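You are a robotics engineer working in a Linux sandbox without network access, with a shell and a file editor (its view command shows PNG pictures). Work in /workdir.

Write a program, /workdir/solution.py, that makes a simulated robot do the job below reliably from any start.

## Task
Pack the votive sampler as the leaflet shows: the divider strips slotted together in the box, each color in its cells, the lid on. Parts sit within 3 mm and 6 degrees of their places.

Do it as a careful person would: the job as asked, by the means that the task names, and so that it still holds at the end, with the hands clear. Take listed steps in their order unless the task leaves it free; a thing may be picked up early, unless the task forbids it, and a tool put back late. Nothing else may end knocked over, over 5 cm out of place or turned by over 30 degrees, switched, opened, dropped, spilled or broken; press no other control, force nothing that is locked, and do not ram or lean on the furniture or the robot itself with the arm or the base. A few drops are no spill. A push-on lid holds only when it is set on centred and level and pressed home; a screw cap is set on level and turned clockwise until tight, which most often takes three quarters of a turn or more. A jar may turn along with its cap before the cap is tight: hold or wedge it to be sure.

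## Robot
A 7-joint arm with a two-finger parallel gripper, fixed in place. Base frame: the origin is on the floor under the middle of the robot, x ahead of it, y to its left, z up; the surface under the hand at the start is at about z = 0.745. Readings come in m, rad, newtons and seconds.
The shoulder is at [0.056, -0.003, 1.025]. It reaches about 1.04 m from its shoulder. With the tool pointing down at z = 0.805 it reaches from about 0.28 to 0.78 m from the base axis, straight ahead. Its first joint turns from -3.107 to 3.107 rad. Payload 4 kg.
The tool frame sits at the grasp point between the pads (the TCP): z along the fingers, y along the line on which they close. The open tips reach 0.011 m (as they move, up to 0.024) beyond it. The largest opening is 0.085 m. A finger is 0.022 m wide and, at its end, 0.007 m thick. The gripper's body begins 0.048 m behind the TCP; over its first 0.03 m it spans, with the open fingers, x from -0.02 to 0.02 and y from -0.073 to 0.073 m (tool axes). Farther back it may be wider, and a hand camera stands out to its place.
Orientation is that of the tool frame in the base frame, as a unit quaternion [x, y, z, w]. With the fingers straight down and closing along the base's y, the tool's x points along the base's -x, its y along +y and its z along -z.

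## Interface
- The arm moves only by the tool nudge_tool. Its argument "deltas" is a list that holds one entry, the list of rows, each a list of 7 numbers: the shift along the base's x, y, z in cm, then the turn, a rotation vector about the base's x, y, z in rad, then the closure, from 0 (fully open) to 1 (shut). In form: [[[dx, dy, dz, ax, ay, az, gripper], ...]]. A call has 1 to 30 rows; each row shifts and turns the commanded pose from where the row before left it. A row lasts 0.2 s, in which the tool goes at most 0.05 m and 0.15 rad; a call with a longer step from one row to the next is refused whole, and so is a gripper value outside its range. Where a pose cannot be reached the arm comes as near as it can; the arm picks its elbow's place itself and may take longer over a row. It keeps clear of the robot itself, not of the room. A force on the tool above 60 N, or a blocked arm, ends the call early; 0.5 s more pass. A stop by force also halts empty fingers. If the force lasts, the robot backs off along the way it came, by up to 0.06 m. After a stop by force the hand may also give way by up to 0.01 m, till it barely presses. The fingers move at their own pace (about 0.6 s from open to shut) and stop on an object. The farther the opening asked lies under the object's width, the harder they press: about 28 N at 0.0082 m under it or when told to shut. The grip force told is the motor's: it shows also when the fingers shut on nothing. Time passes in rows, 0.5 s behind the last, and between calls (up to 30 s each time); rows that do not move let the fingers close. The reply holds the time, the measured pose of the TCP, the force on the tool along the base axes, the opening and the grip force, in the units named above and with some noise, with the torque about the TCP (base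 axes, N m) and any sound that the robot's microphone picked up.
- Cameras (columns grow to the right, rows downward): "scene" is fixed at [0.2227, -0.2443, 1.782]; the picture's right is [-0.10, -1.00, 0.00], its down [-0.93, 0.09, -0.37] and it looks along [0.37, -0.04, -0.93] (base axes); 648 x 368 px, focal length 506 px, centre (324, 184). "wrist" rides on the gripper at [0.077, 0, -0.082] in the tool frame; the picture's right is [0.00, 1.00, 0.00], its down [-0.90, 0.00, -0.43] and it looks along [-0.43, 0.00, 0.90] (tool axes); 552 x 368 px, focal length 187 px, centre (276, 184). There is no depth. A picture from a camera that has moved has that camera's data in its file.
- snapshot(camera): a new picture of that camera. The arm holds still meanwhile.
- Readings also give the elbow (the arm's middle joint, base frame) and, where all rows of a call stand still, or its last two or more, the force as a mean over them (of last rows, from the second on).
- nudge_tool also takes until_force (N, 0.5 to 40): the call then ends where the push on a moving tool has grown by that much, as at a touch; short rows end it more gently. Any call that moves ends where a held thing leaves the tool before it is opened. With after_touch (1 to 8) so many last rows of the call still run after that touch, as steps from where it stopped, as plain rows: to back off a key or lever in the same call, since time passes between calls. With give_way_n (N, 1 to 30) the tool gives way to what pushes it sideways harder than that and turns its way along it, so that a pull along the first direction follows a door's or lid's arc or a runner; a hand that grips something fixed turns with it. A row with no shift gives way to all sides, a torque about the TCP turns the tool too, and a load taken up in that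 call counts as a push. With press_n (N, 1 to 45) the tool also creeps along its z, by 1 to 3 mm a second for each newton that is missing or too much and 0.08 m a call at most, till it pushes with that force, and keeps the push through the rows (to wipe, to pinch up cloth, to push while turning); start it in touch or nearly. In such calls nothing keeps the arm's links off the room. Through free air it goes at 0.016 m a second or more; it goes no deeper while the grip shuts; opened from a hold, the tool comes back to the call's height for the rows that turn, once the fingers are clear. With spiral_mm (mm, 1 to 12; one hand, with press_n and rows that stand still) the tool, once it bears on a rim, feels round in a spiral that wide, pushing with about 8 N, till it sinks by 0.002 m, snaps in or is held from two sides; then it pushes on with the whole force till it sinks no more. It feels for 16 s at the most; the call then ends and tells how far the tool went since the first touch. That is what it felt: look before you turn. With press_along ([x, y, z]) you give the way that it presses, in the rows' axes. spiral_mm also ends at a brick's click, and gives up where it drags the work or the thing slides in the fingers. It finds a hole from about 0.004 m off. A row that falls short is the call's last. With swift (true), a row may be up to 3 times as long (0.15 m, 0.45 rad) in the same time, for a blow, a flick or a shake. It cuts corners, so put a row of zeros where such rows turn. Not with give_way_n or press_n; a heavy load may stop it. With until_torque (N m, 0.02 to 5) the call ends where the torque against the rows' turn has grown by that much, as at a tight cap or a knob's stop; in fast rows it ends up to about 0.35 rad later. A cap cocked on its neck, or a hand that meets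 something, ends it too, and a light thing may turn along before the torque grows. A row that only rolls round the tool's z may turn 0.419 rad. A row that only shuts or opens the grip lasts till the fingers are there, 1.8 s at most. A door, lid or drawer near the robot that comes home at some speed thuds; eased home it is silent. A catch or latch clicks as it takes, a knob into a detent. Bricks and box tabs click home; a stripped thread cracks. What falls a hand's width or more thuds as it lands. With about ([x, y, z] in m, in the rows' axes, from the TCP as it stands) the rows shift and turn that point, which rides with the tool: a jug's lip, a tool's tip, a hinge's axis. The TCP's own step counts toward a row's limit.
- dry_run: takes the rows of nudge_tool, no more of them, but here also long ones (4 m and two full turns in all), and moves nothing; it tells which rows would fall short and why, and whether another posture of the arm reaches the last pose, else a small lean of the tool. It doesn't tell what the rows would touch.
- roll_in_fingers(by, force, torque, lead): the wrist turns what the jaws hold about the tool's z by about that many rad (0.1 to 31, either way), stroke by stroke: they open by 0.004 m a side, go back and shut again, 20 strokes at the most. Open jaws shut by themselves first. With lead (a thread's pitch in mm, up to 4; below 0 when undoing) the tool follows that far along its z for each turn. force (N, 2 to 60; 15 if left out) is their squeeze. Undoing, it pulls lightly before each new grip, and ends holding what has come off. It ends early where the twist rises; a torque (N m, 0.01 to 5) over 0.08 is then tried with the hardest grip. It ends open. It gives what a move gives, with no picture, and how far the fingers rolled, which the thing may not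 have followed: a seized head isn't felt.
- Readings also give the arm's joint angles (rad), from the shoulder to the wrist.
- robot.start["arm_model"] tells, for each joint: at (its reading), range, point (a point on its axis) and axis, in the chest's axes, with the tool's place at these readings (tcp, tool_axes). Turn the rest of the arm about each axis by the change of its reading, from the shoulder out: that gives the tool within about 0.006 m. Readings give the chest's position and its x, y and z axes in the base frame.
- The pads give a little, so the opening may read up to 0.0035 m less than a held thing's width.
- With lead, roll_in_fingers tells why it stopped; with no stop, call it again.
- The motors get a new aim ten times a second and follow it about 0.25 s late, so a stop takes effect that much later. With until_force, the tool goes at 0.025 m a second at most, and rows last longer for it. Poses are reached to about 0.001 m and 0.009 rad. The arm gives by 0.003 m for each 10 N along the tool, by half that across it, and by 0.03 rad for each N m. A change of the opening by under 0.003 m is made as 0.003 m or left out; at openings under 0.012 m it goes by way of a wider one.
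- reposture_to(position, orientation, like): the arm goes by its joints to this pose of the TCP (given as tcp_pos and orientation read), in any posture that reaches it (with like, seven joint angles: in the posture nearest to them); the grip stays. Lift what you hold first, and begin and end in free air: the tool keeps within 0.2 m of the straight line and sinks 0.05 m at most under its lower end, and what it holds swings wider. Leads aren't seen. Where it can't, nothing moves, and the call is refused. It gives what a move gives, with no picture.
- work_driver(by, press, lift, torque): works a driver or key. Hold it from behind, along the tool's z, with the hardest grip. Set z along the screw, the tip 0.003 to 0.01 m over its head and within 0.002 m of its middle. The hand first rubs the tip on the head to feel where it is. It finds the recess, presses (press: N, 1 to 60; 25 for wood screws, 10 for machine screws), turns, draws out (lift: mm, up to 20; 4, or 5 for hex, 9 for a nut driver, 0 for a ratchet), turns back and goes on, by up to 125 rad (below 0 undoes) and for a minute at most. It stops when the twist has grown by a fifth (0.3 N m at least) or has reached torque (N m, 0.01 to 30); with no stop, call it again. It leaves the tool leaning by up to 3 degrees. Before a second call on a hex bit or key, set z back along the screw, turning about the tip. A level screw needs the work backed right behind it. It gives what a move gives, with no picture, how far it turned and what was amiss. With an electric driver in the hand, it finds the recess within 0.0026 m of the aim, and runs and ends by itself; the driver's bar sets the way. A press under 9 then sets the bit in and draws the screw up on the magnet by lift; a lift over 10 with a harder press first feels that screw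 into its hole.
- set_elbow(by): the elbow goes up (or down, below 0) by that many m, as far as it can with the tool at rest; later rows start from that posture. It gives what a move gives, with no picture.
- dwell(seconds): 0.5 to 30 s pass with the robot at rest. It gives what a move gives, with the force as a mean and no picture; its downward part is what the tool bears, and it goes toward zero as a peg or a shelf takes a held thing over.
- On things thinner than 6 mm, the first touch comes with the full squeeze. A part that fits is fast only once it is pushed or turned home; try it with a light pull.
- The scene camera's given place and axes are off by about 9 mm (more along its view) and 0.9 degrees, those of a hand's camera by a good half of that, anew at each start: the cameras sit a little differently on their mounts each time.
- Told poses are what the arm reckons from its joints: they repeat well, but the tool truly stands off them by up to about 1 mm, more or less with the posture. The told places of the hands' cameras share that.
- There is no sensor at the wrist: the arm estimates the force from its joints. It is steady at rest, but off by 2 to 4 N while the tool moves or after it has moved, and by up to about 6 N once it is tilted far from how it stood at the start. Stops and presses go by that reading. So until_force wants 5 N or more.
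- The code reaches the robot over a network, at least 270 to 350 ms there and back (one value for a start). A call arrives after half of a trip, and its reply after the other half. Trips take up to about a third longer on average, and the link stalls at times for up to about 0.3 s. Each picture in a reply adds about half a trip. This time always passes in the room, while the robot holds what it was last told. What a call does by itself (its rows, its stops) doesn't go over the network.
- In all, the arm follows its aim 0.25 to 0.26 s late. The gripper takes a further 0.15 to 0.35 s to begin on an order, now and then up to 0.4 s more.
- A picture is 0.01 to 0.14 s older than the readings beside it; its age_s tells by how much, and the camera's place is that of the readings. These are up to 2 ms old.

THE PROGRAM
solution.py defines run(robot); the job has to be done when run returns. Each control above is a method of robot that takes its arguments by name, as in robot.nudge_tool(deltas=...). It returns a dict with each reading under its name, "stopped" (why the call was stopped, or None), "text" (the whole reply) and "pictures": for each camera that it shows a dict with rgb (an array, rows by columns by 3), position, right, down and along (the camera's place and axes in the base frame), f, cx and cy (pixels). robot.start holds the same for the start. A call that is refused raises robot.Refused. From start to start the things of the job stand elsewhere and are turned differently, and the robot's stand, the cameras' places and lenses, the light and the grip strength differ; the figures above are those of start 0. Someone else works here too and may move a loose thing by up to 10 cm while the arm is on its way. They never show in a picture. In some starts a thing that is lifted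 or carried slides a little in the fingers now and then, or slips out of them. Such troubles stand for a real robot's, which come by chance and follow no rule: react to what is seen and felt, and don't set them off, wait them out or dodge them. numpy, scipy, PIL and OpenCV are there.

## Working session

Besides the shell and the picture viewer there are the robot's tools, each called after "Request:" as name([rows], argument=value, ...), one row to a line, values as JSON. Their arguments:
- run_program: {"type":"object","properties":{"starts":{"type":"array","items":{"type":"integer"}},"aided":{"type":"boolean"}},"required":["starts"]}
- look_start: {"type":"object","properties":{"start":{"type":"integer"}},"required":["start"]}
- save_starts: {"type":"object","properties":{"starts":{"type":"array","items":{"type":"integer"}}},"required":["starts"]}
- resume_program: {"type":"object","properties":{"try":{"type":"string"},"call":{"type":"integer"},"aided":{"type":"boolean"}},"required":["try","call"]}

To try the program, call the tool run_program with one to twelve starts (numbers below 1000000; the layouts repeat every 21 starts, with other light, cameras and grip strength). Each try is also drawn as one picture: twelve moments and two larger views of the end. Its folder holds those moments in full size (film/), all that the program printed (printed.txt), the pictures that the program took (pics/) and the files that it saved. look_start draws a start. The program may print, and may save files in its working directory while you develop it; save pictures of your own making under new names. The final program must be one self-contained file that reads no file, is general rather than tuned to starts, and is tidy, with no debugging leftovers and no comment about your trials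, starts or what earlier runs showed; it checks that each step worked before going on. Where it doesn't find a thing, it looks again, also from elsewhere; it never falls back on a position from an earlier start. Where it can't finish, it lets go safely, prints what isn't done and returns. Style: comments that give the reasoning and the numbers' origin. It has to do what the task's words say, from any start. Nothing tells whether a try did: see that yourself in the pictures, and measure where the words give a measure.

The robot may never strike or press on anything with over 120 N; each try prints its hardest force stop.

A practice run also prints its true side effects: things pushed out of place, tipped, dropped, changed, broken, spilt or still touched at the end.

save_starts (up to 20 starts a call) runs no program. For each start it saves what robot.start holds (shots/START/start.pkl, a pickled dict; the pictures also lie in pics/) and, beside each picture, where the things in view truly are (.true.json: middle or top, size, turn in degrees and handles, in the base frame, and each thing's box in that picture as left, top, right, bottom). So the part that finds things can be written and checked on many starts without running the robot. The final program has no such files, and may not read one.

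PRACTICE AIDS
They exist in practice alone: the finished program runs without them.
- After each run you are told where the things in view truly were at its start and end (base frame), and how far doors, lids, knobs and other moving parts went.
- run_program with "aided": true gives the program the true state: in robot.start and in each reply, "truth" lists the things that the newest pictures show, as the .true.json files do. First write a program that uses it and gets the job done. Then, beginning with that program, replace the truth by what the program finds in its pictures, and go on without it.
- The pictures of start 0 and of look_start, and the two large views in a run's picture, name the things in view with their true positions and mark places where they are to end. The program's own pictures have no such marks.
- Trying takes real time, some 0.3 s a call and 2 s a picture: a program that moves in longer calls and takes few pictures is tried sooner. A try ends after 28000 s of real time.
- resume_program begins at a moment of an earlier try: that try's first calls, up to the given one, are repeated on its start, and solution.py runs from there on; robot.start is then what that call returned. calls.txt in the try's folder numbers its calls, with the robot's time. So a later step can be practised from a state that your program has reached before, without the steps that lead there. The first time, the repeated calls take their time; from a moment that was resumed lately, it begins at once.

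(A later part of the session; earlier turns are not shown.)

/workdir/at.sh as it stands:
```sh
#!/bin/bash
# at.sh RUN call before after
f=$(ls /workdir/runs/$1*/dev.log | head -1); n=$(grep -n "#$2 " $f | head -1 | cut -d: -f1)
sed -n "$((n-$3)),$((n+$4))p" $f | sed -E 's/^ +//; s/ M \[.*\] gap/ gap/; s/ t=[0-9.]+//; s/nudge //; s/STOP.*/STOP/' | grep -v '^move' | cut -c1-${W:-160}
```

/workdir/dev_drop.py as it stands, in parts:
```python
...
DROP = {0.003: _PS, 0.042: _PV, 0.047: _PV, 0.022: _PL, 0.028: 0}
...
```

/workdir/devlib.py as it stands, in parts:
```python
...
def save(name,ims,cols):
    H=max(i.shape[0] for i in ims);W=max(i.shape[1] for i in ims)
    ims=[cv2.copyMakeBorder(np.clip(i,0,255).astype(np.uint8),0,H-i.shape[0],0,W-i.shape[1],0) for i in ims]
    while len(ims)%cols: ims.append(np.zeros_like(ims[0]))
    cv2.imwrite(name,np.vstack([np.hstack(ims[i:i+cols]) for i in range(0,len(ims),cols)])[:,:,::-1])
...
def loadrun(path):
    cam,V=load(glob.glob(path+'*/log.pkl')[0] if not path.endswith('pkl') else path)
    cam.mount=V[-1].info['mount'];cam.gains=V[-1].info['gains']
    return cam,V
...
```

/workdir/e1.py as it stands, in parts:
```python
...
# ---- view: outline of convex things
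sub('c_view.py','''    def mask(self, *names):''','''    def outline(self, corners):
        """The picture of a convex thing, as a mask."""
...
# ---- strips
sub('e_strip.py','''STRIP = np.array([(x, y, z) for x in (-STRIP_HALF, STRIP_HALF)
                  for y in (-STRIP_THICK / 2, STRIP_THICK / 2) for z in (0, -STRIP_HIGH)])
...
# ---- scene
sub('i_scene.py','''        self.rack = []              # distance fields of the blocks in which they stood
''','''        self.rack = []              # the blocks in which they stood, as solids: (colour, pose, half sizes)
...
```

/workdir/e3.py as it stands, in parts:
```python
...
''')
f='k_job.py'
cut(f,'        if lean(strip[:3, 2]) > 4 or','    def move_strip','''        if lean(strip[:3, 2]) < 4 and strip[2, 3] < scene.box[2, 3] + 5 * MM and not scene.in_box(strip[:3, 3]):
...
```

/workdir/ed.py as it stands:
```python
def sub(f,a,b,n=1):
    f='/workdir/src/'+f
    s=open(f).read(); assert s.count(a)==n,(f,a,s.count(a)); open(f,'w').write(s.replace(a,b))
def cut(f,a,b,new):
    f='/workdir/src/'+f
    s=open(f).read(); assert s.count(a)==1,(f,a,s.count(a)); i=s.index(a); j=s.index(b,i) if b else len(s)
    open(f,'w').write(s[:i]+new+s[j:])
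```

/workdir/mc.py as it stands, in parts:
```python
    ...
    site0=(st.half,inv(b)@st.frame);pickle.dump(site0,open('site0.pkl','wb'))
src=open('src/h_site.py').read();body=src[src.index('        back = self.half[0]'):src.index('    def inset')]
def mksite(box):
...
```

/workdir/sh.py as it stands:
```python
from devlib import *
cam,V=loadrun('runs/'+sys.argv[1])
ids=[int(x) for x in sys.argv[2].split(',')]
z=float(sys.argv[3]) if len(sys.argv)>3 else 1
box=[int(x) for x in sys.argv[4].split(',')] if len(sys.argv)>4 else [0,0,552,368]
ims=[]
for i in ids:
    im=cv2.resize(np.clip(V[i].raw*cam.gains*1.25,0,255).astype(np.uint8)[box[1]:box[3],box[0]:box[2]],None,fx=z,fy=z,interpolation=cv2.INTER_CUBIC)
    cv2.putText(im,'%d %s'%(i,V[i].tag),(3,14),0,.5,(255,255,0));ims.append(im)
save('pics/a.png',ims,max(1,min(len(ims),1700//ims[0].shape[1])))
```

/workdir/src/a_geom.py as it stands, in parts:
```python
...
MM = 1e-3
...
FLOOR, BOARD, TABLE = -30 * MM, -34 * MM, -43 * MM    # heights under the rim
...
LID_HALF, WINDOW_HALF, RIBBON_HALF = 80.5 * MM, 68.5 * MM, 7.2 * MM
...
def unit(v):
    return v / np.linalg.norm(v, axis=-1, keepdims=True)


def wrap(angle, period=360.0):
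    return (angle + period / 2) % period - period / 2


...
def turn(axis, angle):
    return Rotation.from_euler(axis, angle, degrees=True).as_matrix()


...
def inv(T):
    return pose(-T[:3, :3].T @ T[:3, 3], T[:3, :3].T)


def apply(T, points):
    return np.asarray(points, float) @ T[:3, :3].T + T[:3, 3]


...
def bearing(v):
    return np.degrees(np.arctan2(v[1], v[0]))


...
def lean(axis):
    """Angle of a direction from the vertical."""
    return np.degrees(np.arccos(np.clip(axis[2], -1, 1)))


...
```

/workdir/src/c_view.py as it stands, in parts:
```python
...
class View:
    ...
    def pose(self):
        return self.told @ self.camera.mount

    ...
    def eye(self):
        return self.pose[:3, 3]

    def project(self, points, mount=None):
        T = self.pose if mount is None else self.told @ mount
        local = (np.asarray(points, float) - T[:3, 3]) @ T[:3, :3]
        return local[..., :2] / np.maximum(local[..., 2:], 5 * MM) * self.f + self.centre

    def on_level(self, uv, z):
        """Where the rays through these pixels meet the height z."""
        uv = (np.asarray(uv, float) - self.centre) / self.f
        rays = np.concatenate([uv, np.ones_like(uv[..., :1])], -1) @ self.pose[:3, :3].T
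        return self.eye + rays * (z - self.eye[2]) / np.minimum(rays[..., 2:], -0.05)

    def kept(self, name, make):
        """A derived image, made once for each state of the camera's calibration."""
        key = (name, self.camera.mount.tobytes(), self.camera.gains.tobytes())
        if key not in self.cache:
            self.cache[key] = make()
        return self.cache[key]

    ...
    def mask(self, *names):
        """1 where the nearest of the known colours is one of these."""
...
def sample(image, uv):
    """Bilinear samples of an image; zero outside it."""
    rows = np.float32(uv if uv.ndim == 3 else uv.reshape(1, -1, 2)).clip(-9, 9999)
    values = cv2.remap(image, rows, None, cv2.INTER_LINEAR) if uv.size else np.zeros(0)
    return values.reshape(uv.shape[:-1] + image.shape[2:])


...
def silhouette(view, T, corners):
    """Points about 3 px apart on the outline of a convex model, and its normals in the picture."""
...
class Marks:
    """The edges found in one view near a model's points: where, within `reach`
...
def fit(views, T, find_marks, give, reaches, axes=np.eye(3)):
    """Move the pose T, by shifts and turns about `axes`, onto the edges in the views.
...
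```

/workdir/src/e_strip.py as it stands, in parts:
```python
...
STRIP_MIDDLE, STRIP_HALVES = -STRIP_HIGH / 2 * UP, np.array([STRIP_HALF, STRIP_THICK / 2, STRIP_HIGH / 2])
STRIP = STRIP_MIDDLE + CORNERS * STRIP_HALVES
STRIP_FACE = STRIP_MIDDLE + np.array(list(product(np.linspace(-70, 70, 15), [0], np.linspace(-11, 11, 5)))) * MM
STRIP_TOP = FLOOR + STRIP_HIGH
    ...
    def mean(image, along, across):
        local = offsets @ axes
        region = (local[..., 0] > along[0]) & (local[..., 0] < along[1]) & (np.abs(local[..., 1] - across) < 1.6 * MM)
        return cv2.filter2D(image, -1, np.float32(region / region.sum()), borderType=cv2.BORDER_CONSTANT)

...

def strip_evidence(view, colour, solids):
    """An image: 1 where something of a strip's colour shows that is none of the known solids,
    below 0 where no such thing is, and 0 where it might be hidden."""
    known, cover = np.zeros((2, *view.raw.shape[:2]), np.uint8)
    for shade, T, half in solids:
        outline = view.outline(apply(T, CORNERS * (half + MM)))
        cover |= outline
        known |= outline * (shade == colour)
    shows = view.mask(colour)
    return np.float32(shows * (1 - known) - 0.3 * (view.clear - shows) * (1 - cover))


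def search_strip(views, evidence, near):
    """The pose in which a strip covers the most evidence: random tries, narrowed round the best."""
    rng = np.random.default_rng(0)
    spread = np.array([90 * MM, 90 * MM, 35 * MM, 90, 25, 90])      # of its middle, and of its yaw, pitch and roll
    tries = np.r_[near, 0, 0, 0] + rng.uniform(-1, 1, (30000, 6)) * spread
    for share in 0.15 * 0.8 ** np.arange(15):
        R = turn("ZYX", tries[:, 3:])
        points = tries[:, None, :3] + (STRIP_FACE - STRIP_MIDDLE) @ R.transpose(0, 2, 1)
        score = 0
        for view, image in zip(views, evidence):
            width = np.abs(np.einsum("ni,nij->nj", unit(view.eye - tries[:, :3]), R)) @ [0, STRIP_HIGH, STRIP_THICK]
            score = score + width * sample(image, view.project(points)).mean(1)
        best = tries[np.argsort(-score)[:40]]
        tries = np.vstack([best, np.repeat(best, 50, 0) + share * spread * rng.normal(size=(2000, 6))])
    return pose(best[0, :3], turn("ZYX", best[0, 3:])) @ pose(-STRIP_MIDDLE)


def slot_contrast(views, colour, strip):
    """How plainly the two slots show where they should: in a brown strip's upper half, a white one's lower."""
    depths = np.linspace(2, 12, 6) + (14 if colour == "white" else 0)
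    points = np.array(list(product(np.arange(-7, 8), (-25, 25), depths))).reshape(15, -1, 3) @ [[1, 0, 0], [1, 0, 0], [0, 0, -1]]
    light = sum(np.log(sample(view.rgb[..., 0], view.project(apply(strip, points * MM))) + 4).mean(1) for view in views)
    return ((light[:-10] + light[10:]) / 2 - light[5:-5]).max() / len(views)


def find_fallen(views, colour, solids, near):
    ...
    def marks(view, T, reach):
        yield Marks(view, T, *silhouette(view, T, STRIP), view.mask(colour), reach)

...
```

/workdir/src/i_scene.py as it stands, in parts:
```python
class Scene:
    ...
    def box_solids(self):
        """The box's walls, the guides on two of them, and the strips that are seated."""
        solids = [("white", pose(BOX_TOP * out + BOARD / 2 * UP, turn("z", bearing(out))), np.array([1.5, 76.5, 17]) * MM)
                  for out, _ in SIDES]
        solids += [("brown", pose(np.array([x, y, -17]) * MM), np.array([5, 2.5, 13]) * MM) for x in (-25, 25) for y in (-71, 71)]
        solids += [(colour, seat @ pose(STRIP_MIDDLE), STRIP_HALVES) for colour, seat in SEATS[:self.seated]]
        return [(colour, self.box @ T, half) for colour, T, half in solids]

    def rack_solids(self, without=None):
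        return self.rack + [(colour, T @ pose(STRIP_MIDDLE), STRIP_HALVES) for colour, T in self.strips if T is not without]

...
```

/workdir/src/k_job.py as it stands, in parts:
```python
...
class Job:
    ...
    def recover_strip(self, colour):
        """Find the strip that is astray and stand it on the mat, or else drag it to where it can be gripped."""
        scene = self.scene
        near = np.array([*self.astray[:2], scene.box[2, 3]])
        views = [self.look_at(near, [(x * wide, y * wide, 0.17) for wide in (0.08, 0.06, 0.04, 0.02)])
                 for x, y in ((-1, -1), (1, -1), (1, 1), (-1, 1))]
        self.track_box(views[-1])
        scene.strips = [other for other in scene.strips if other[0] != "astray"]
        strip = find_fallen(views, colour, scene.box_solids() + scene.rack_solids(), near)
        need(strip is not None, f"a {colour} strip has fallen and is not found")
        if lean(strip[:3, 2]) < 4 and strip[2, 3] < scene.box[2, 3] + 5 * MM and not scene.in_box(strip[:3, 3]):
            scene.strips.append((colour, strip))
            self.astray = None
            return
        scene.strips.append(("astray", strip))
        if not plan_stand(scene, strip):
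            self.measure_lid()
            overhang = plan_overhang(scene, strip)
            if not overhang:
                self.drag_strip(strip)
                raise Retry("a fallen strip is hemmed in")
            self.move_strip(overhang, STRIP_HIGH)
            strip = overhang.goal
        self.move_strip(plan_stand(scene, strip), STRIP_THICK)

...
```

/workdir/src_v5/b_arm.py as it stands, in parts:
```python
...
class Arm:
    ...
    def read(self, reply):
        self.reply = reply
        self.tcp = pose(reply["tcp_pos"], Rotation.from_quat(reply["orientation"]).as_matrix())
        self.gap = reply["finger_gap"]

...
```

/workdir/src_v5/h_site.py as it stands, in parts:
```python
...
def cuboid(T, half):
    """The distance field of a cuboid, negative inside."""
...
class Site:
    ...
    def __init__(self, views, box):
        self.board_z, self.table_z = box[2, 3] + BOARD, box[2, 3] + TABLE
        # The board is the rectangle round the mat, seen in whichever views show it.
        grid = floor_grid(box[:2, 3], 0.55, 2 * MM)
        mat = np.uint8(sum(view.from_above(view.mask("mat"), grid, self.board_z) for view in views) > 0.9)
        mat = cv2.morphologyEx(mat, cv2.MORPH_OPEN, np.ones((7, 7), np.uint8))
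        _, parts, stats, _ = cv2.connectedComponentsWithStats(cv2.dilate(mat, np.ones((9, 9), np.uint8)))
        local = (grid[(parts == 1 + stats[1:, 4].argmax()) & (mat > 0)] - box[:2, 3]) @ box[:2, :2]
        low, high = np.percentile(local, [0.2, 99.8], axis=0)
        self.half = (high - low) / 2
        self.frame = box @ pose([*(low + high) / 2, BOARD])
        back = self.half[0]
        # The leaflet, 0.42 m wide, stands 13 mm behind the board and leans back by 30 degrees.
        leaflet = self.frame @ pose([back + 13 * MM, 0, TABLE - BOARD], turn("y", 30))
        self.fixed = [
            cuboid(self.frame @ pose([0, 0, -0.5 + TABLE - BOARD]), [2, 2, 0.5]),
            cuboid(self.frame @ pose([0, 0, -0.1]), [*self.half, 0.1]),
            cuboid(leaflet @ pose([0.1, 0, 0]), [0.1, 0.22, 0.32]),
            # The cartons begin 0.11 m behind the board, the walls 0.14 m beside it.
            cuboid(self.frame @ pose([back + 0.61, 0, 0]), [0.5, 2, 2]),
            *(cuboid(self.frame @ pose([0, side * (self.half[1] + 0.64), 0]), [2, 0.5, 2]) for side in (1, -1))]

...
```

Request:
run_program(starts=[1001,1004], aided=true)

```text
start 1001: the program ran to its end; ended at 848 s after 467 calls; force stops 0; side effects: none; picture: runs/027_start1001/film.png
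truly, at the start (base frame, m): brown divider strip middle [0.615, -0.228, 0.768], turned 0.0 degrees; white divider strip middle [0.615, -0.261, 0.768], turned 0.0 degrees; brown divider strip middle [0.615, -0.294, 0.768], turned 0.0 degrees; white divider strip middle [0.615, -0.327, 0.768], turned 0.0 degrees; pink votive middle [0.46, 0.066, 0.77], turned 4.0 degrees; pink votive middle [0.725, -0.058, 0.779], turned 60.0 degrees; pink votive middle [0.607, 0.148, 0.779], turned 120.0 degrees; green votive middle [0.53, 0.147, 0.779], turned 131.0 degrees; green votive middle [0.69, 0.025, 0.779], turned -90.0 degrees; green votive middle [0.818, 0.21, 0.765], turned -82.0 degrees; purple votive middle [0.613, 0.255, 0.779], turned 126.0 degrees; purple votive middle [0.622, 0.043, 0.779], turned -180.0 degrees; purple votive middle [0.69, 0.1, 0.779], turned -90.0 degrees; window lid middle [0.591, -0.485, 0.794], turned 174.0 degrees; sampler box middle [0.58, -0.11, 0.771], turned -90.0 degrees; sampler packing board middle [0.625, -0.11, 0.754], turned -90.0 degrees
truly, at the end (base frame, m): brown divider strip middle [0.658, 0.038, 0.759], turned 41.0 degrees; white divider strip middle [0.615, -0.261, 0.768], turned 0.0 degrees; brown divider strip middle [0.605, -0.111, 0.772], turned 90.0 degrees; white divider strip middle [0.615, -0.327, 0.768], turned 0.0 degrees; pink votive middle [0.46, 0.066, 0.77], turned 4.0 degrees; pink votive middle [0.725, -0.058, 0.779], turned 59.0 degrees; pink votive middle [0.607, 0.148, 0.779], turned 120.0 degrees; green votive middle [0.53, 0.147, 0.779], turned 131.0 degrees; green votive middle [0.692, 0.023, 0.779], turned -91.0 degrees; green votive middle [0.818, 0.21, 0.765], turned -82.0 degrees; purple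 votive middle [0.613, 0.255, 0.779], turned 126.0 degrees; purple votive middle [0.618, 0.047, 0.779], turned 178.0 degrees; purple votive middle [0.685, 0.106, 0.779], turned -94.0 degrees; window lid middle [0.591, -0.485, 0.794], turned 174.0 degrees; sampler packing board middle [0.625, -0.11, 0.754], turned -90.0 degrees; sampler box middle [0.58, -0.111, 0.771], turned -90.0 degrees
drop 0.003 at 39
place_strip 41 it slipped out of the fingers
drop 0.003 at 157
place_strip 159 it slipped out of the fingers
recover_strip 207 it slipped out of the fingers
recover_strip 270 a fallen strip is hemmed in
recover_strip 335 a fallen strip is hemmed in
recover_strip 402 a fallen strip is hemmed in
recover_strip 464 a fallen strip is hemmed in
Not done, as a fallen strip is hemmed in: 3 strips, 9 votives and the lid are not in their places.

start 1004: the program ran to its end; ended at 902 s after 524 calls; force stops 0; side effects: none; picture: runs/027_start1004/film.png
truly, at the start (base frame, m): brown divider strip middle [0.615, -0.278, 0.768], turned 0.0 degrees; white divider strip middle [0.615, -0.311, 0.768], turned 0.0 degrees; brown divider strip middle [0.615, -0.344, 0.768], turned 0.0 degrees; white divider strip middle [0.615, -0.377, 0.768], turned 0.0 degrees; pink votive middle [0.442, 0.088, 0.77], turned 91.0 degrees; pink votive middle [0.665, 0.035, 0.779], turned -95.0 degrees; pink votive middle [0.569, 0.138, 0.779], turned 53.0 degrees; green votive middle [0.648, 0.098, 0.779], turned -79.0 degrees; green votive middle [0.714, -0.145, 0.779], turned 2.0 degrees; green votive middle [0.701, 0.175, 0.779], turned 117.0 degrees; purple votive middle [0.344, 0.051, 0.77], turned 127.0 degrees; purple votive middle [0.615, -0.025,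 0.779], turned -90.0 degrees; purple votive middle [0.729, 0.037, 0.779], turned -169.0 degrees; window lid middle [0.606, -0.559, 0.794], turned -101.0 degrees; sampler box middle [0.58, -0.16, 0.771], turned -90.0 degrees; sampler packing board middle [0.625, -0.16, 0.754], turned -90.0 degrees
truly, at the end (base frame, m): brown divider strip middle [0.555, -0.161, 0.772], turned 90.0 degrees; white divider strip middle [0.608, -0.182, 0.801], turned 0.0 degrees; brown divider strip middle [0.605, -0.161, 0.772], turned 90.0 degrees; white divider strip middle [0.615, -0.377, 0.768], turned 0.0 degrees; pink votive middle [0.442, 0.088, 0.77], turned 91.0 degrees; pink votive middle [0.665, 0.035, 0.779], turned -95.0 degrees; pink votive middle [0.569, 0.138, 0.779], turned 53.0 degrees; green votive middle [0.648, 0.098, 0.779], turned -79.0 degrees; green votive middle [0.714, -0.145, 0.779], turned 2.0 degrees; green votive middle [0.701, 0.175, 0.779], turned 117.0 degrees; purple votive middle [0.344, 0.051, 0.77], turned 127.0 degrees; purple votive middle [0.615, -0.025, 0.779], turned -90.0 degrees; purple votive middle [0.729, 0.037, 0.779], turned -169.0 degrees; window lid middle [0.606, -0.559, 0.794], turned -101.0 degrees; sampler box middle [0.58, -0.16, 0.771], turned -90.0 degrees; sampler packing board middle [0.625, -0.16, 0.754], turned -90.0 degrees
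drop 0.003 at 52
place_strip 54 it slipped out of the fingers
drop 0.003 at 176
place_strip 178 it slipped out of the fingers
drop 0.003 at 280
place_strip 282 it slipped out of the fingers
recover_strip 315 a white strip has fallen and is not found
recover_strip 369 a white strip has fallen and is not found
recover_strip 419 a white strip has fallen and is not found
recover_strip 474 a white strip has fallen and is not found
recover_strip 521 a white strip has fallen and is not found
Not done, as a white strip has fallen and is not found: 2 strips, 9 votives and the lid are not in their places.
```

```bash
cd /workdir && cat > ff.sh <<'E'
#!/bin/bash
for r in /workdir/runs/$1_*; do echo ${r##*/}; grep -E "FF|> (move_strip|drag)|^ *! (move|drag)|DROP" $r/dev.log | sed -E 's/^ +//; s/\.[0-9]([ |\]])/\1/g' | cut -c1-130 | head -${2:-24}; done
E
chmod +x ff.sh; ./ff.sh 027 16; W=130 ./at.sh 027_start1001 207 16 1 | grep -v "< fit"; python sh.py 027_start1004 $(grep FF runs/027_start1004/dev.log | grep white | head -1 | sed -E 's/.*FF v([0-9]+).*/\1/' | awk '{print $1","$1+1","$1+2","$1+3}') 1.5
```

```text
027_start1001
DROP
FF v15 brown at [19, -15, -11] yaw 59 lean 100 | off [0, 0, 0] yaw 59 tilt 97
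> move_strip  graspH[598.1 -118.9 797.0|59.1 -11.9 -10.3] gap 38 toH[531.9 -418.5 838.0|48.4 -0.0 -0.0] 0.028
> move_strip  graspH[571.2 -378.5 837.2|48.4 -0.0 -50.0] gap 66 toH[726.2 189.9 788.9|0.0 0.0 0.0] 0.003
FF v21 brown at [88, 295, -22] yaw -0 lean 3 | off [1, 0, -3] yaw 0 tilt 0
DROP
FF v33 brown at [66, 134, 16] yaw 46 lean 101 | off [0, 0, 0] yaw 46 tilt 102
> move_strip  graspH[690.9 63.8 833.7|46.1 8.5 11.4] gap 38 toH[489.7 -466.4 837.9|-131.6 0.0 0.0] 0.028
! move_strip Retry('it slipped out of the fingers')
FF v49 brown at [79, 149, -20] yaw 40 lean 29 | off [0, 0, 0] yaw 40 tilt 151
> drag_strip  T[654.8 42.4 779.3|40.1 -0.0 -29.3]
FF v65 brown at [79, 149, -21] yaw 40 lean 34 | off [0, 0, -1] yaw 40 tilt 148
> drag_strip  T[653.9 43.3 778.1|40.1 0.2 -33.5]
FF v81 brown at [78, 149, -21] yaw 40 lean 36 | off [0, 0, 0] yaw 40 tilt 144
> drag_strip  T[653.0 44.3 777.1|40.0 0.1 -36.2]
FF v97 brown at [77, 150, -22] yaw 40 lean 136 | off [0, 1, 0] yaw 40 tilt 137
027_start1004
DROP
FF v19 brown at [46, -101, -26] yaw 19 lean 98 | off [-1, 0, 1] yaw 19 tilt 96
> move_strip  graspH[612.0 -269.7 783.9|19.2 -3.3 8.4] gap 33 toH[563.0 -475.7 837.5|-134.7 0.0 0.0] 0.028
> move_strip  graspH[593.1 -449.3 836.8|45.3 0.0 -50.0] gap 66 toH[548.9 -36.3 789.4|-90.0 0.0 0.0] 0.003
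FF v25 brown at [-34, 186, -20] yaw 90 lean 1 | off [-1, -1, 0] yaw -90 tilt 1
DROP
FF v37 brown at [-24, 15, -1] yaw 90 lean 14 | off [0, 0, -2] yaw -90 tilt 14
> move_strip  graspH[555.2 -147.5 811.0|-89.5 1.6 -2.9] gap 15 toH[548.2 22.8 792.0|-90.0 15.0 -0.0] 0.003
FF v41 brown at [-31, 182, -20] yaw 89 lean 0 | off [-1, 0, 0] yaw -90 tilt 0
DROP
FF v53 white none | off [-1, -1, -13] yaw 0 tilt 1
FF v67 white none | off [-1, -1, -13] yaw 0 tilt 1
FF v81 white none | off [-1, -1, -13] yaw 0 tilt 1
FF v95 white none | off [-1, -1, -13] yaw 0 tilt 1
FF v109 white none | off [-1, -1, -13] yaw 0 tilt 1
< measure_lid = False
> move_strip  graspH[690.9 63.8 833.7|46.1 8.5 11.4] gap 38 toH[489.7 -466.4 837.9|-131.6 0.0 0.0] 0.028
#200 2  H[561.4 -427.6 917.3|-105.6 4.9 0.2] F [-0.6  0.5 -2.2] gap 38.5 0.0 J [-32, 54, 19, 47, -12, 79, -61] 
#201 21  H[691.8 55.4 868.3|46.2 8.5 11.4] F [ 0.  -0.2  1.7] gap 38.5 0.0 J [-10, 57, -21, 52, 3, 75, 44] 
#202 1  H[692.0 55.4 868.4|46.2 8.5 11.3] F [-0.2 -0.5  1. ] gap 38.5 0.1 J [-9, 57, -21, 52, 3, 75, 44] 
#203 1  H[691.9 55.4 868.3|46.2 8.5 11.3] F [-0.1 -0.4  1. ] gap 38.5 0.2 J [-9, 57, -21, 52, 3, 75, 44] 
> take  H[690.9 63.8 833.7|46.1 8.5 11.4] 0.028 [[ 0.5902 -0.0193 0.7949] [ 0.5942 -0.0229 0.7939] [ 0.5982 -0.0265 0.7928] [ 0.60
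#204 4 10 H[691.3 64.0 831.7|46.2 8.5 11.3] F [-1.2  0.2 -0.5] gap 38.5 0.1 J [-9, 59, -20, 55, 3, 70, 44] 
#205 2  H[691.3 64.1 831.8|46.2 8.5 11.3] F [-1.3  0.3 -0.6] gap 28.1 24.9 J [-9, 59, -20, 55, 3, 70, 44] 
#206 3  H[691.7 64.3 861.6|46.2 8.5 11.3] F [-0.5  0.  -0.3] gap 18.5 2.4 J [-9, 57, -20, 53, 3, 74, 43] 
#207 9  H[691.2 62.8 861.1|45.7 8.4 11.3] F [-0.3 -0.2  0.2] gap 0.0 18.2 J [-9, 57, -20, 53, 3, 73, 43] STOP
! move_strip Retry('it slipped out of the fingers')
```

View /workdir/pics/a.png

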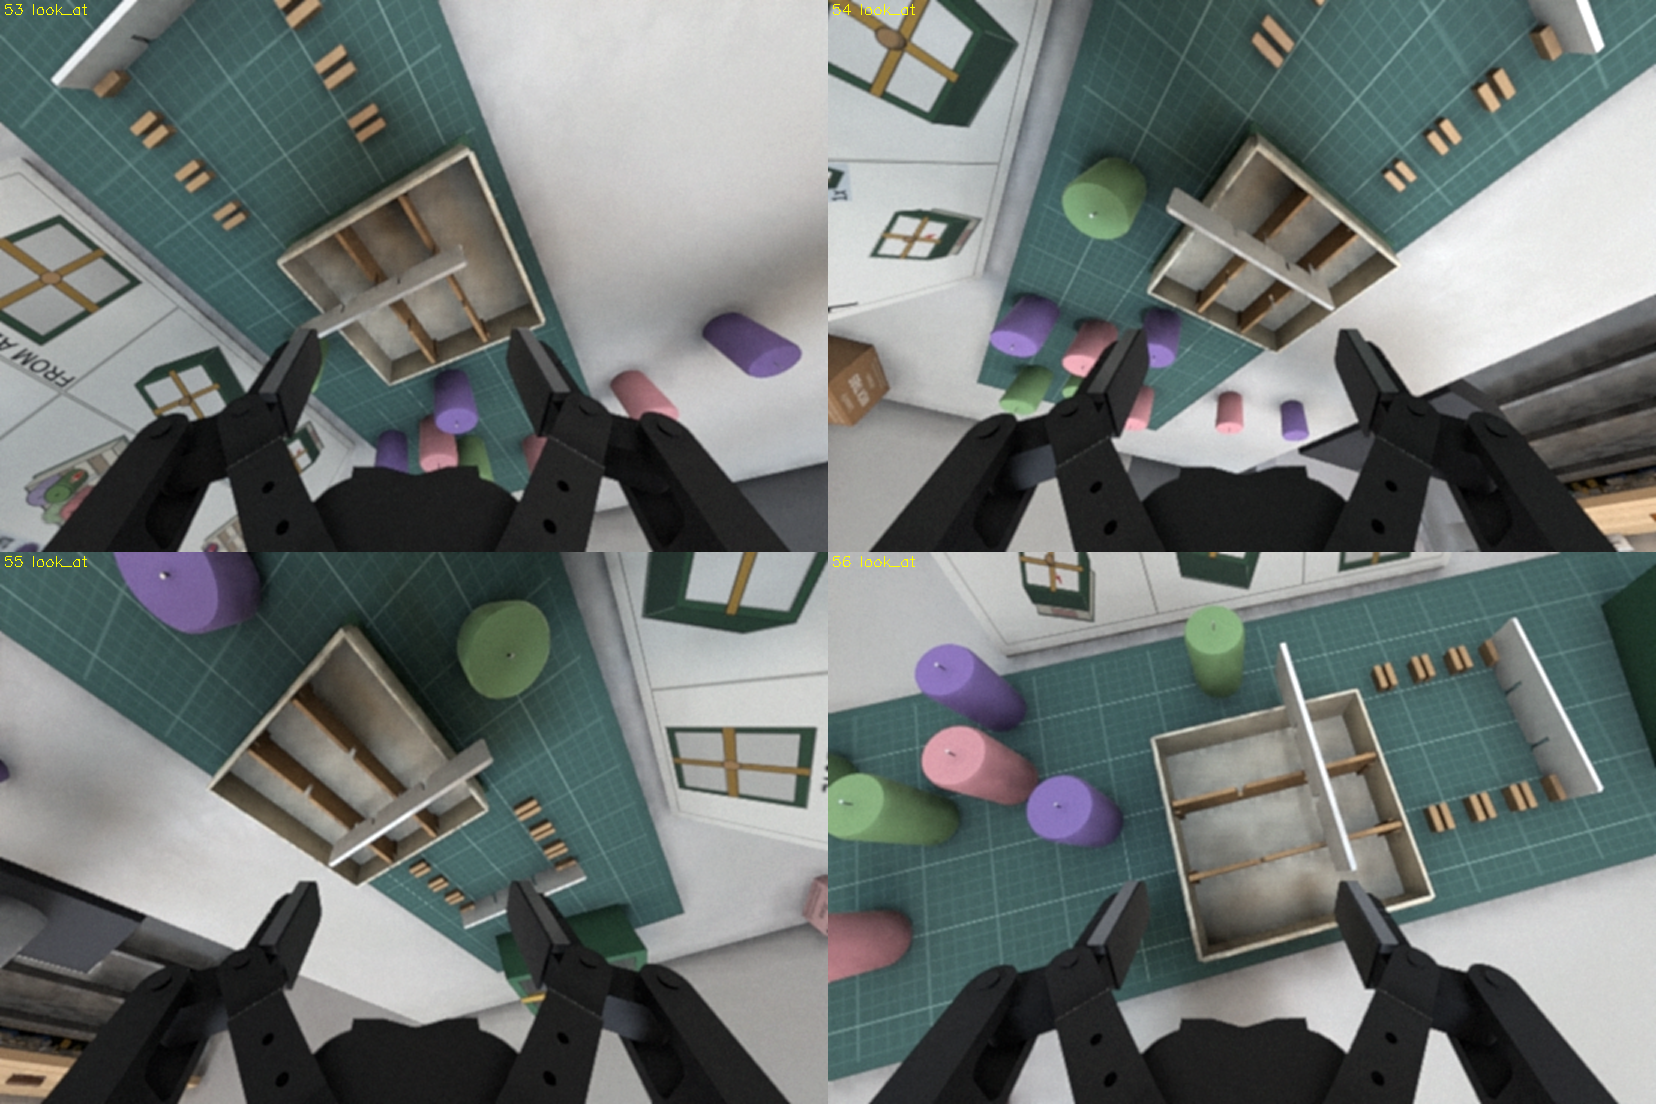

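```bash
cd /workdir && cat > t53.py <<'E'
from devlib import *
def cases(pat):
    for run in sorted(glob.glob('runs/'+pat+'_*')):
        try:cam,V=loadrun(run+'/log.pkl')
        except Exception:continue
        for v in V:
            if 'ff' in v.info:
                ff=v.info['ff'];yield run[5:],ff,[V[i] for i in ff['ids']]
if __name__=='__main__':
  ims=[];seen=0
  for run,ff,views in cases(sys.argv[1]):
    if ff['colour']=='white' and str(ff['ids'][0]) in sys.argv[2].split(','):
        for v in views:
            c=v.project(ff['near']);l=np.log(v.rgb+4);br=cv2.GaussianBlur(l[...,2]-l[...,0],(0,0),.7)
            im=cv2.applyColorMap(np.uint8(np.clip((br+.2)/.3*255,0,255)),cv2.COLORMAP_TURBO)[:,:,::-1]
            ims.append(cv2.resize(cv2.getRectSubPix(np.ascontiguousarray(im),(200,200),tuple(c)),None,fx=2,fy=2))
  save('pics/a.png',ims,4)
E
python t53.py 027 53
```

```text
(no output)
```

View /workdir/pics/a.png

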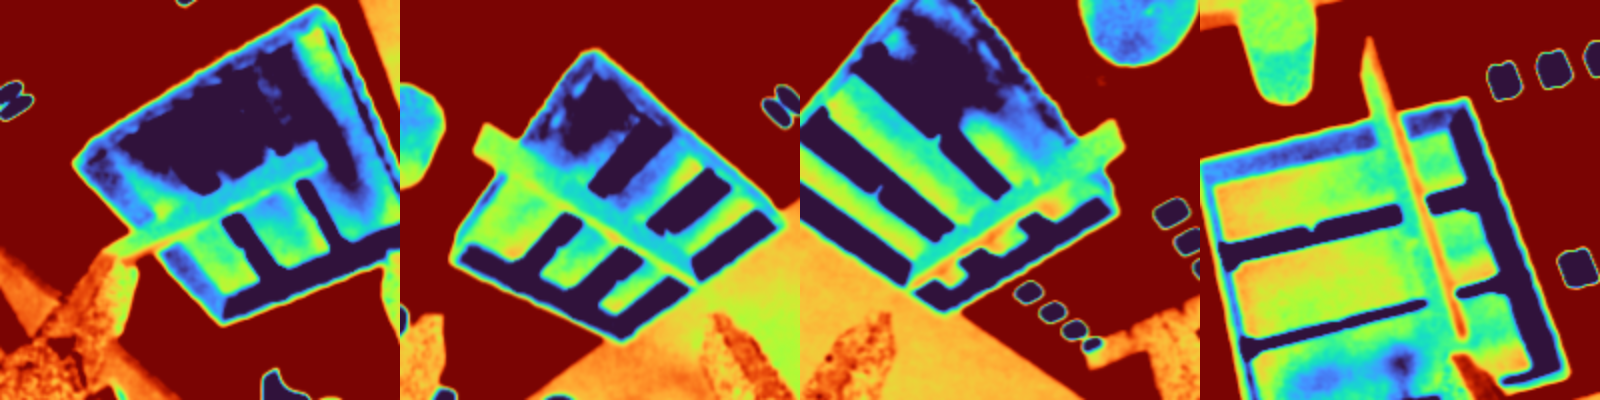

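```bash
cd /workdir && cat > e4.py <<'E'
from ed import *
cut('c_view.py','    def on_level(self','    def kept','''    def rays(self, uv):
        uv = (np.asarray(uv, float) - self.centre) / self.f
        return np.concatenate([uv, np.ones_like(uv[..., :1])], -1) @ self.pose[:3, :3].T

    def on_level(self, uv, z):
        """Where the rays through these pixels meet the height z."""
        rays = self.rays(uv)
        return self.eye + rays * (z - self.eye[2]) / np.minimum(rays[..., 2:], -0.05)

''')
cut('e_strip.py','def strip_evidence','def search_strip','''def strip_mask(view, colour):
    """In the box, a white strip takes on the tint of the floor."""
    return view.mask("brown") if colour == "brown" else view.mask("white", "cream")


def strip_evidence(view, colour, solids):
    """An image: 1 where a strip's colour shows though the known solids have another there,
    below 0 where it does not show and could not be hidden either, else 0."""
    shows = strip_mask(view, colour)
    rays = view.rays(np.dstack(np.indices(shows.shape)[::-1]))
    depth, expected = np.full(shows.shape, np.inf), np.full(shows.shape, "ground")
    for name, T, half in solids:
        faces = (np.multiply.outer([-1, 1], half) - apply(inv(T), view.eye))[:, None, None] / (rays @ T[:3, :3])
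        enters, leaves = faces.min(0).max(-1), faces.max(0).min(-1)
        nearer = (0 < enters) & (enters < np.minimum(leaves, depth))
        depth[nearer], expected[nearer] = enters[nearer], name
    # The table and the box's floor are pale as well; only the walls and the white strips hide much.
    known, cover = (cv2.dilate(np.uint8(np.isin(expected, names)), np.ones((5, 5), np.uint8))
                    for names in (["brown"] if colour == "brown" else ["white", "ground"], ["white"]))
    return np.float32(shows * (1 - known) - 0.3 * (view.clear - shows) * (1 - cover))


''')
sub('e_strip.py','''product(np.linspace(-70, 70, 15), [0], np.linspace(-11, 11, 5))''','''product(np.linspace(-72, 72, 19), [0], np.linspace(-13, 13, 5))''')
sub('e_strip.py','''STRIP), view.mask(colour), reach)''','''STRIP), strip_mask(view, colour), reach)''')
sub('h_site.py','''        self.fixed = [
            cuboid(self.frame @ pose([0, 0, -0.5 + TABLE - BOARD]), [2, 2, 0.5]),
            cuboid(self.frame @ pose([0, 0, -0.1]), [*self.half, 0.1]),
''','''        self.board = ("mat", self.frame @ pose([0, 0, (TABLE - BOARD) / 2]), np.array([*self.half, (BOARD - TABLE) / 2]))
        self.fixed = [
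            cuboid(self.frame @ pose([0, 0, -0.5 + TABLE - BOARD]), [2, 2, 0.5]),
            cuboid(self.frame @ pose([0, 0, -0.1]), [*self.half, 0.1]),
''')
sub('i_scene.py','''    def rack_solids(self''','''    def known_solids(self):
        floor = ("ground", self.box @ pose([0, 0, (FLOOR + BOARD) / 2]), np.array([LID_HALF, LID_HALF, (FLOOR - BOARD) / 2]))
        return [self.site.board, floor, *self.box_solids(), *self.rack_solids()]

    def rack_solids(self''')
sub('k_job.py','scene.box_solids() + scene.rack_solids(), near','scene.known_solids(), near')
E
python e4.py; cat > t54.py <<'E'
from t53 import *
import devlib
def solids_of(ff):
    s=list(ff['solids'])
    if s[0][0]!='mat':
        fr,half=ff['site'];s=[('mat',fr@pose([0,0,-.0045]),np.array([*half,.0045])),('ground',ff['box']@pose([0,0,-.032]),np.array([LID_HALF,LID_HALF,.002]))]+s
    return s
last=None;ims=[]
for run,ff,views in cases(sys.argv[1]):
    colour=ff['colour']
    tr_=[t for v in views for t in v.truth if colour+' div' in t['name']]
    sol=solids_of(ff)
    tr_=[t for t in tr_ if all(np.linalg.norm(t['centre']-T[:3,3])>.004 for n,T,h in sol if h[0]>.07 and h[1]<.002)]
    if not tr_:print(run,'no truth');continue
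    t=tr_[0]
    if last is not None and np.linalg.norm(last-np.array(t['centre']))<.003:continue
    last=np.array(t['centre'])
    if len(sys.argv)>2 and sys.argv[2] not in colour:continue
    t0=time.time();ev=[strip_evidence(v,colour,sol) for v in views];t1=time.time()
    rough=search_strip(views,ev,ff['near']);t2=time.time()
    def marks(view,T,reach):yield Marks(view,T,*silhouette(view,T,STRIP),strip_mask(view,colour),reach)
    T,share=fit(views,rough,marks,(5*MM,5*MM,5*MM,.2,.05,.05),(4,3,2,2),rough[:3,:3])
    E=np.array([sample(e,v.project(apply(T,STRIP_MIDDLE+.85*(STRIP_FACE-STRIP_MIDDLE)))) for e,v in zip(ev,views)])
    T2=T@pose(2*STRIP_MIDDLE,turn('x',180))
    if abs(lean(T2[:3,2])-t['tilt'])<abs(lean(T[:3,2])-t['tilt']):T,T2=T2,T
    d=lambda T:np.round((apply(T,STRIP_MIDDLE)-t['centre'])*1e3).astype(int).tolist()
    print(run,'v%d'%ff['ids'][0],colour,'rough',d(rough),'fit',d(T),'dyaw %.0f lean %.0f/%d share %.2f pos %.2f neg %.2f slot %.2f/%.2f  %.1fs %.1fs'%(wrap(bearing(T[:3,0])-t['yaw'],180),lean(T[:3,2]),t['tilt'],share,(E>.5).mean(),(E<-.15).mean(),slot_contrast(views,colour,T),slot_contrast(views,colour,T2),t1-t0,t2-t1),flush=True)
E
python t54.py '02[67]'
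```

```text
026_start1001 v15 brown rough [0, -1, -1] fit [0, 0, 0] dyaw 0 lean 98/96 share 0.93 pos 0.95 neg 0.01 slot 0.34/0.00  2.2s 1.1s
026_start1001 v31 brown rough [2, -1, -1] fit [1, -1, 0] dyaw 0 lean 90/90 share 0.81 pos 0.98 neg 0.00 slot 0.00/0.69  2.2s 1.1s
026_start1001 v45 brown rough [1, 2, -2] fit [0, 0, 1] dyaw 0 lean 89/90 share 0.90 pos 0.74 neg 0.00 slot 0.81/0.00  2.2s 1.1s
026_start1001 v61 brown rough [0, 0, -4] fit [0, 0, 0] dyaw -0 lean 97/98 share 0.79 pos 0.89 neg 0.08 slot 0.57/0.00  2.2s 1.1s
026_start1001 v163 brown rough [1, 0, -2] fit [1, 1, 0] dyaw 0 lean 91/90 share 0.89 pos 0.93 neg 0.05 slot 0.55/0.01  2.1s 0.9s
026_start1001 v283 brown rough [0, 0, -1] fit [1, 0, 1] dyaw 0 lean 90/90 share 0.90 pos 0.94 neg 0.04 slot 0.74/0.00  1.8s 0.9s
026_start1004 v19 brown rough [-2, -1, -1] fit [-1, 0, -1] dyaw -0 lean 1/0 share 0.89 pos 0.88 neg 0.01 slot 0.03/-0.00  1.9s 0.8s
026_start1004 v31 brown rough [0, 2, -3] fit [-2, 0, 0] dyaw -0 lean 88/90 share 0.85 pos 0.72 neg 0.00 slot 0.64/0.00  1.9s 0.8s
026_start1004 v47 brown rough [-1, 0, -2] fit [-1, 0, 0] dyaw 0 lean 90/90 share 0.97 pos 0.92 neg 0.00 slot -0.01/0.70  1.9s 0.8s
026_start1004 v61 brown rough [-1, -1, -2] fit [-1, 0, 0] dyaw 0 lean 90/90 share 0.95 pos 0.88 neg 0.00 slot -0.02/0.71  1.9s 0.9s
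026_start1004 v75 brown rough [0, 1, -1] fit [-1, 0, 1] dyaw -0 lean 89/90 share 0.91 pos 0.78 neg 0.00 slot 0.57/-0.01  1.9s 0.7s
027_start1001 v15 brown rough [0, 0, -2] fit [0, 0, 0] dyaw 0 lean 100/97 share 0.94 pos 0.96 neg 0.00 slot 0.32/0.01  1.7s 0.7s
027_start1001 v21 brown rough [4, 0, 0] fit [1, 0, -3] dyaw -0 lean 3/0 share 0.85 pos 0.89 neg 0.03 slot 0.09/0.02  1.6s 0.7s
027_start1001 v33 brown rough [0, 0, -2] fit [0, 0, 0] dyaw 0 lean 101/102 share 0.94 pos 1.00 neg 0.00 slot 0.88/0.00  1.6s 0.7s
027_start1001 v49 brown rough [0, 1, -2] fit [0, 0, 0] dyaw 0 lean 151/151 share 0.75 pos 0.78 neg 0.20 slot 0.24/0.01  1.7s 0.7s
027_start1004 v19 brown rough [-3, -1, -2] fit [-1, 0, 1] dyaw 0 lean 98/96 share 0.88 pos 0.90 neg 0.00 slot 0.64/0.01  1.9s 0.8s
027_start1004 v25 brown rough [-1, -3, -1] fit [-1, -1, 0] dyaw -0 lean 1/1 share 0.94 pos 0.97 neg 0.01 slot 0.24/0.00  1.9s 0.8s
027_start1004 v37 brown rough [0, -3, -1] fit [0, 0, -2] dyaw -0 lean 14/14 share 0.94 pos 0.90 neg 0.00 slot 0.01/0.01  1.9s 0.8s
027_start1004 v41 brown rough [-1, -5, -1] fit [-1, 0, 0] dyaw -1 lean 0/0 share 0.92 pos 0.94 neg 0.01 slot 0.23/-0.02  1.9s 0.8s
027_start1004 v53 white rough [0, 0, -5] fit [-1, 2, -8] dyaw 1 lean 73/1 share 0.14 pos 0.11 neg 0.06 slot -0.02/0.03  1.9s 0.8s
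```

```bash
cd /workdir && cat > t55.py <<'E'
from t53 import *
exec(open('t54.py').read().split('last=None')[0])
ims=[]
for run,ff,views in cases(sys.argv[1]):
    if str(ff['ids'][0]) not in sys.argv[2].split(','):continue
    colour=ff['colour'];sol=solids_of(ff)
    t=[t for v in views for t in v.truth if colour+' div' in t['name'] and all(np.linalg.norm(t['centre']-T[:3,3])>.004 for n,T,h in sol if h[0]>.07 and h[1]<.002)][0]
    ev=[strip_evidence(v,colour,sol) for v in views];rough=search_strip(views,ev,ff['near'])
    Tt=pose(t['centre'],turn('ZX',[t['yaw'],t['tilt']]))@pose(-STRIP_MIDDLE)
    for T in (rough,Tt):
        print([round(float(1e3*(np.abs(unit(v.eye-apply(T,STRIP_MIDDLE))@T[:3,:3])@[0,.028,.003])*sample(e,v.project(apply(T,STRIP_FACE))).mean()),2) for v,e in zip(views,ev)])
    for v,e in zip(views,ev):
        im=np.uint8(np.clip(v.rgb*.9,0,255));im[e>.5]=im[e>.5]*.4+np.array([0,150,0]);im[e<-.1]=im[e<-.1]*.6+np.array([60,0,0])
        im=cv2.resize(im,None,fx=2,fy=2)
        for T,c in ((rough,(255,255,0)),(Tt,(0,0,255))):
            cv2.polylines(im,[cv2.convexHull(np.int32((v.project(apply(T,STRIP))+.5)*2))],1,c)
        ims.append(cv2.getRectSubPix(im,(400,400),tuple(2*v.project(t['centre']))))
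save('pics/a.png',ims,4)
E
python t55.py 027 53
```

```text
[1.39, 4.71, 3.82, 2.15]
[0.91, 3.14, 3.17, 3.01]
```

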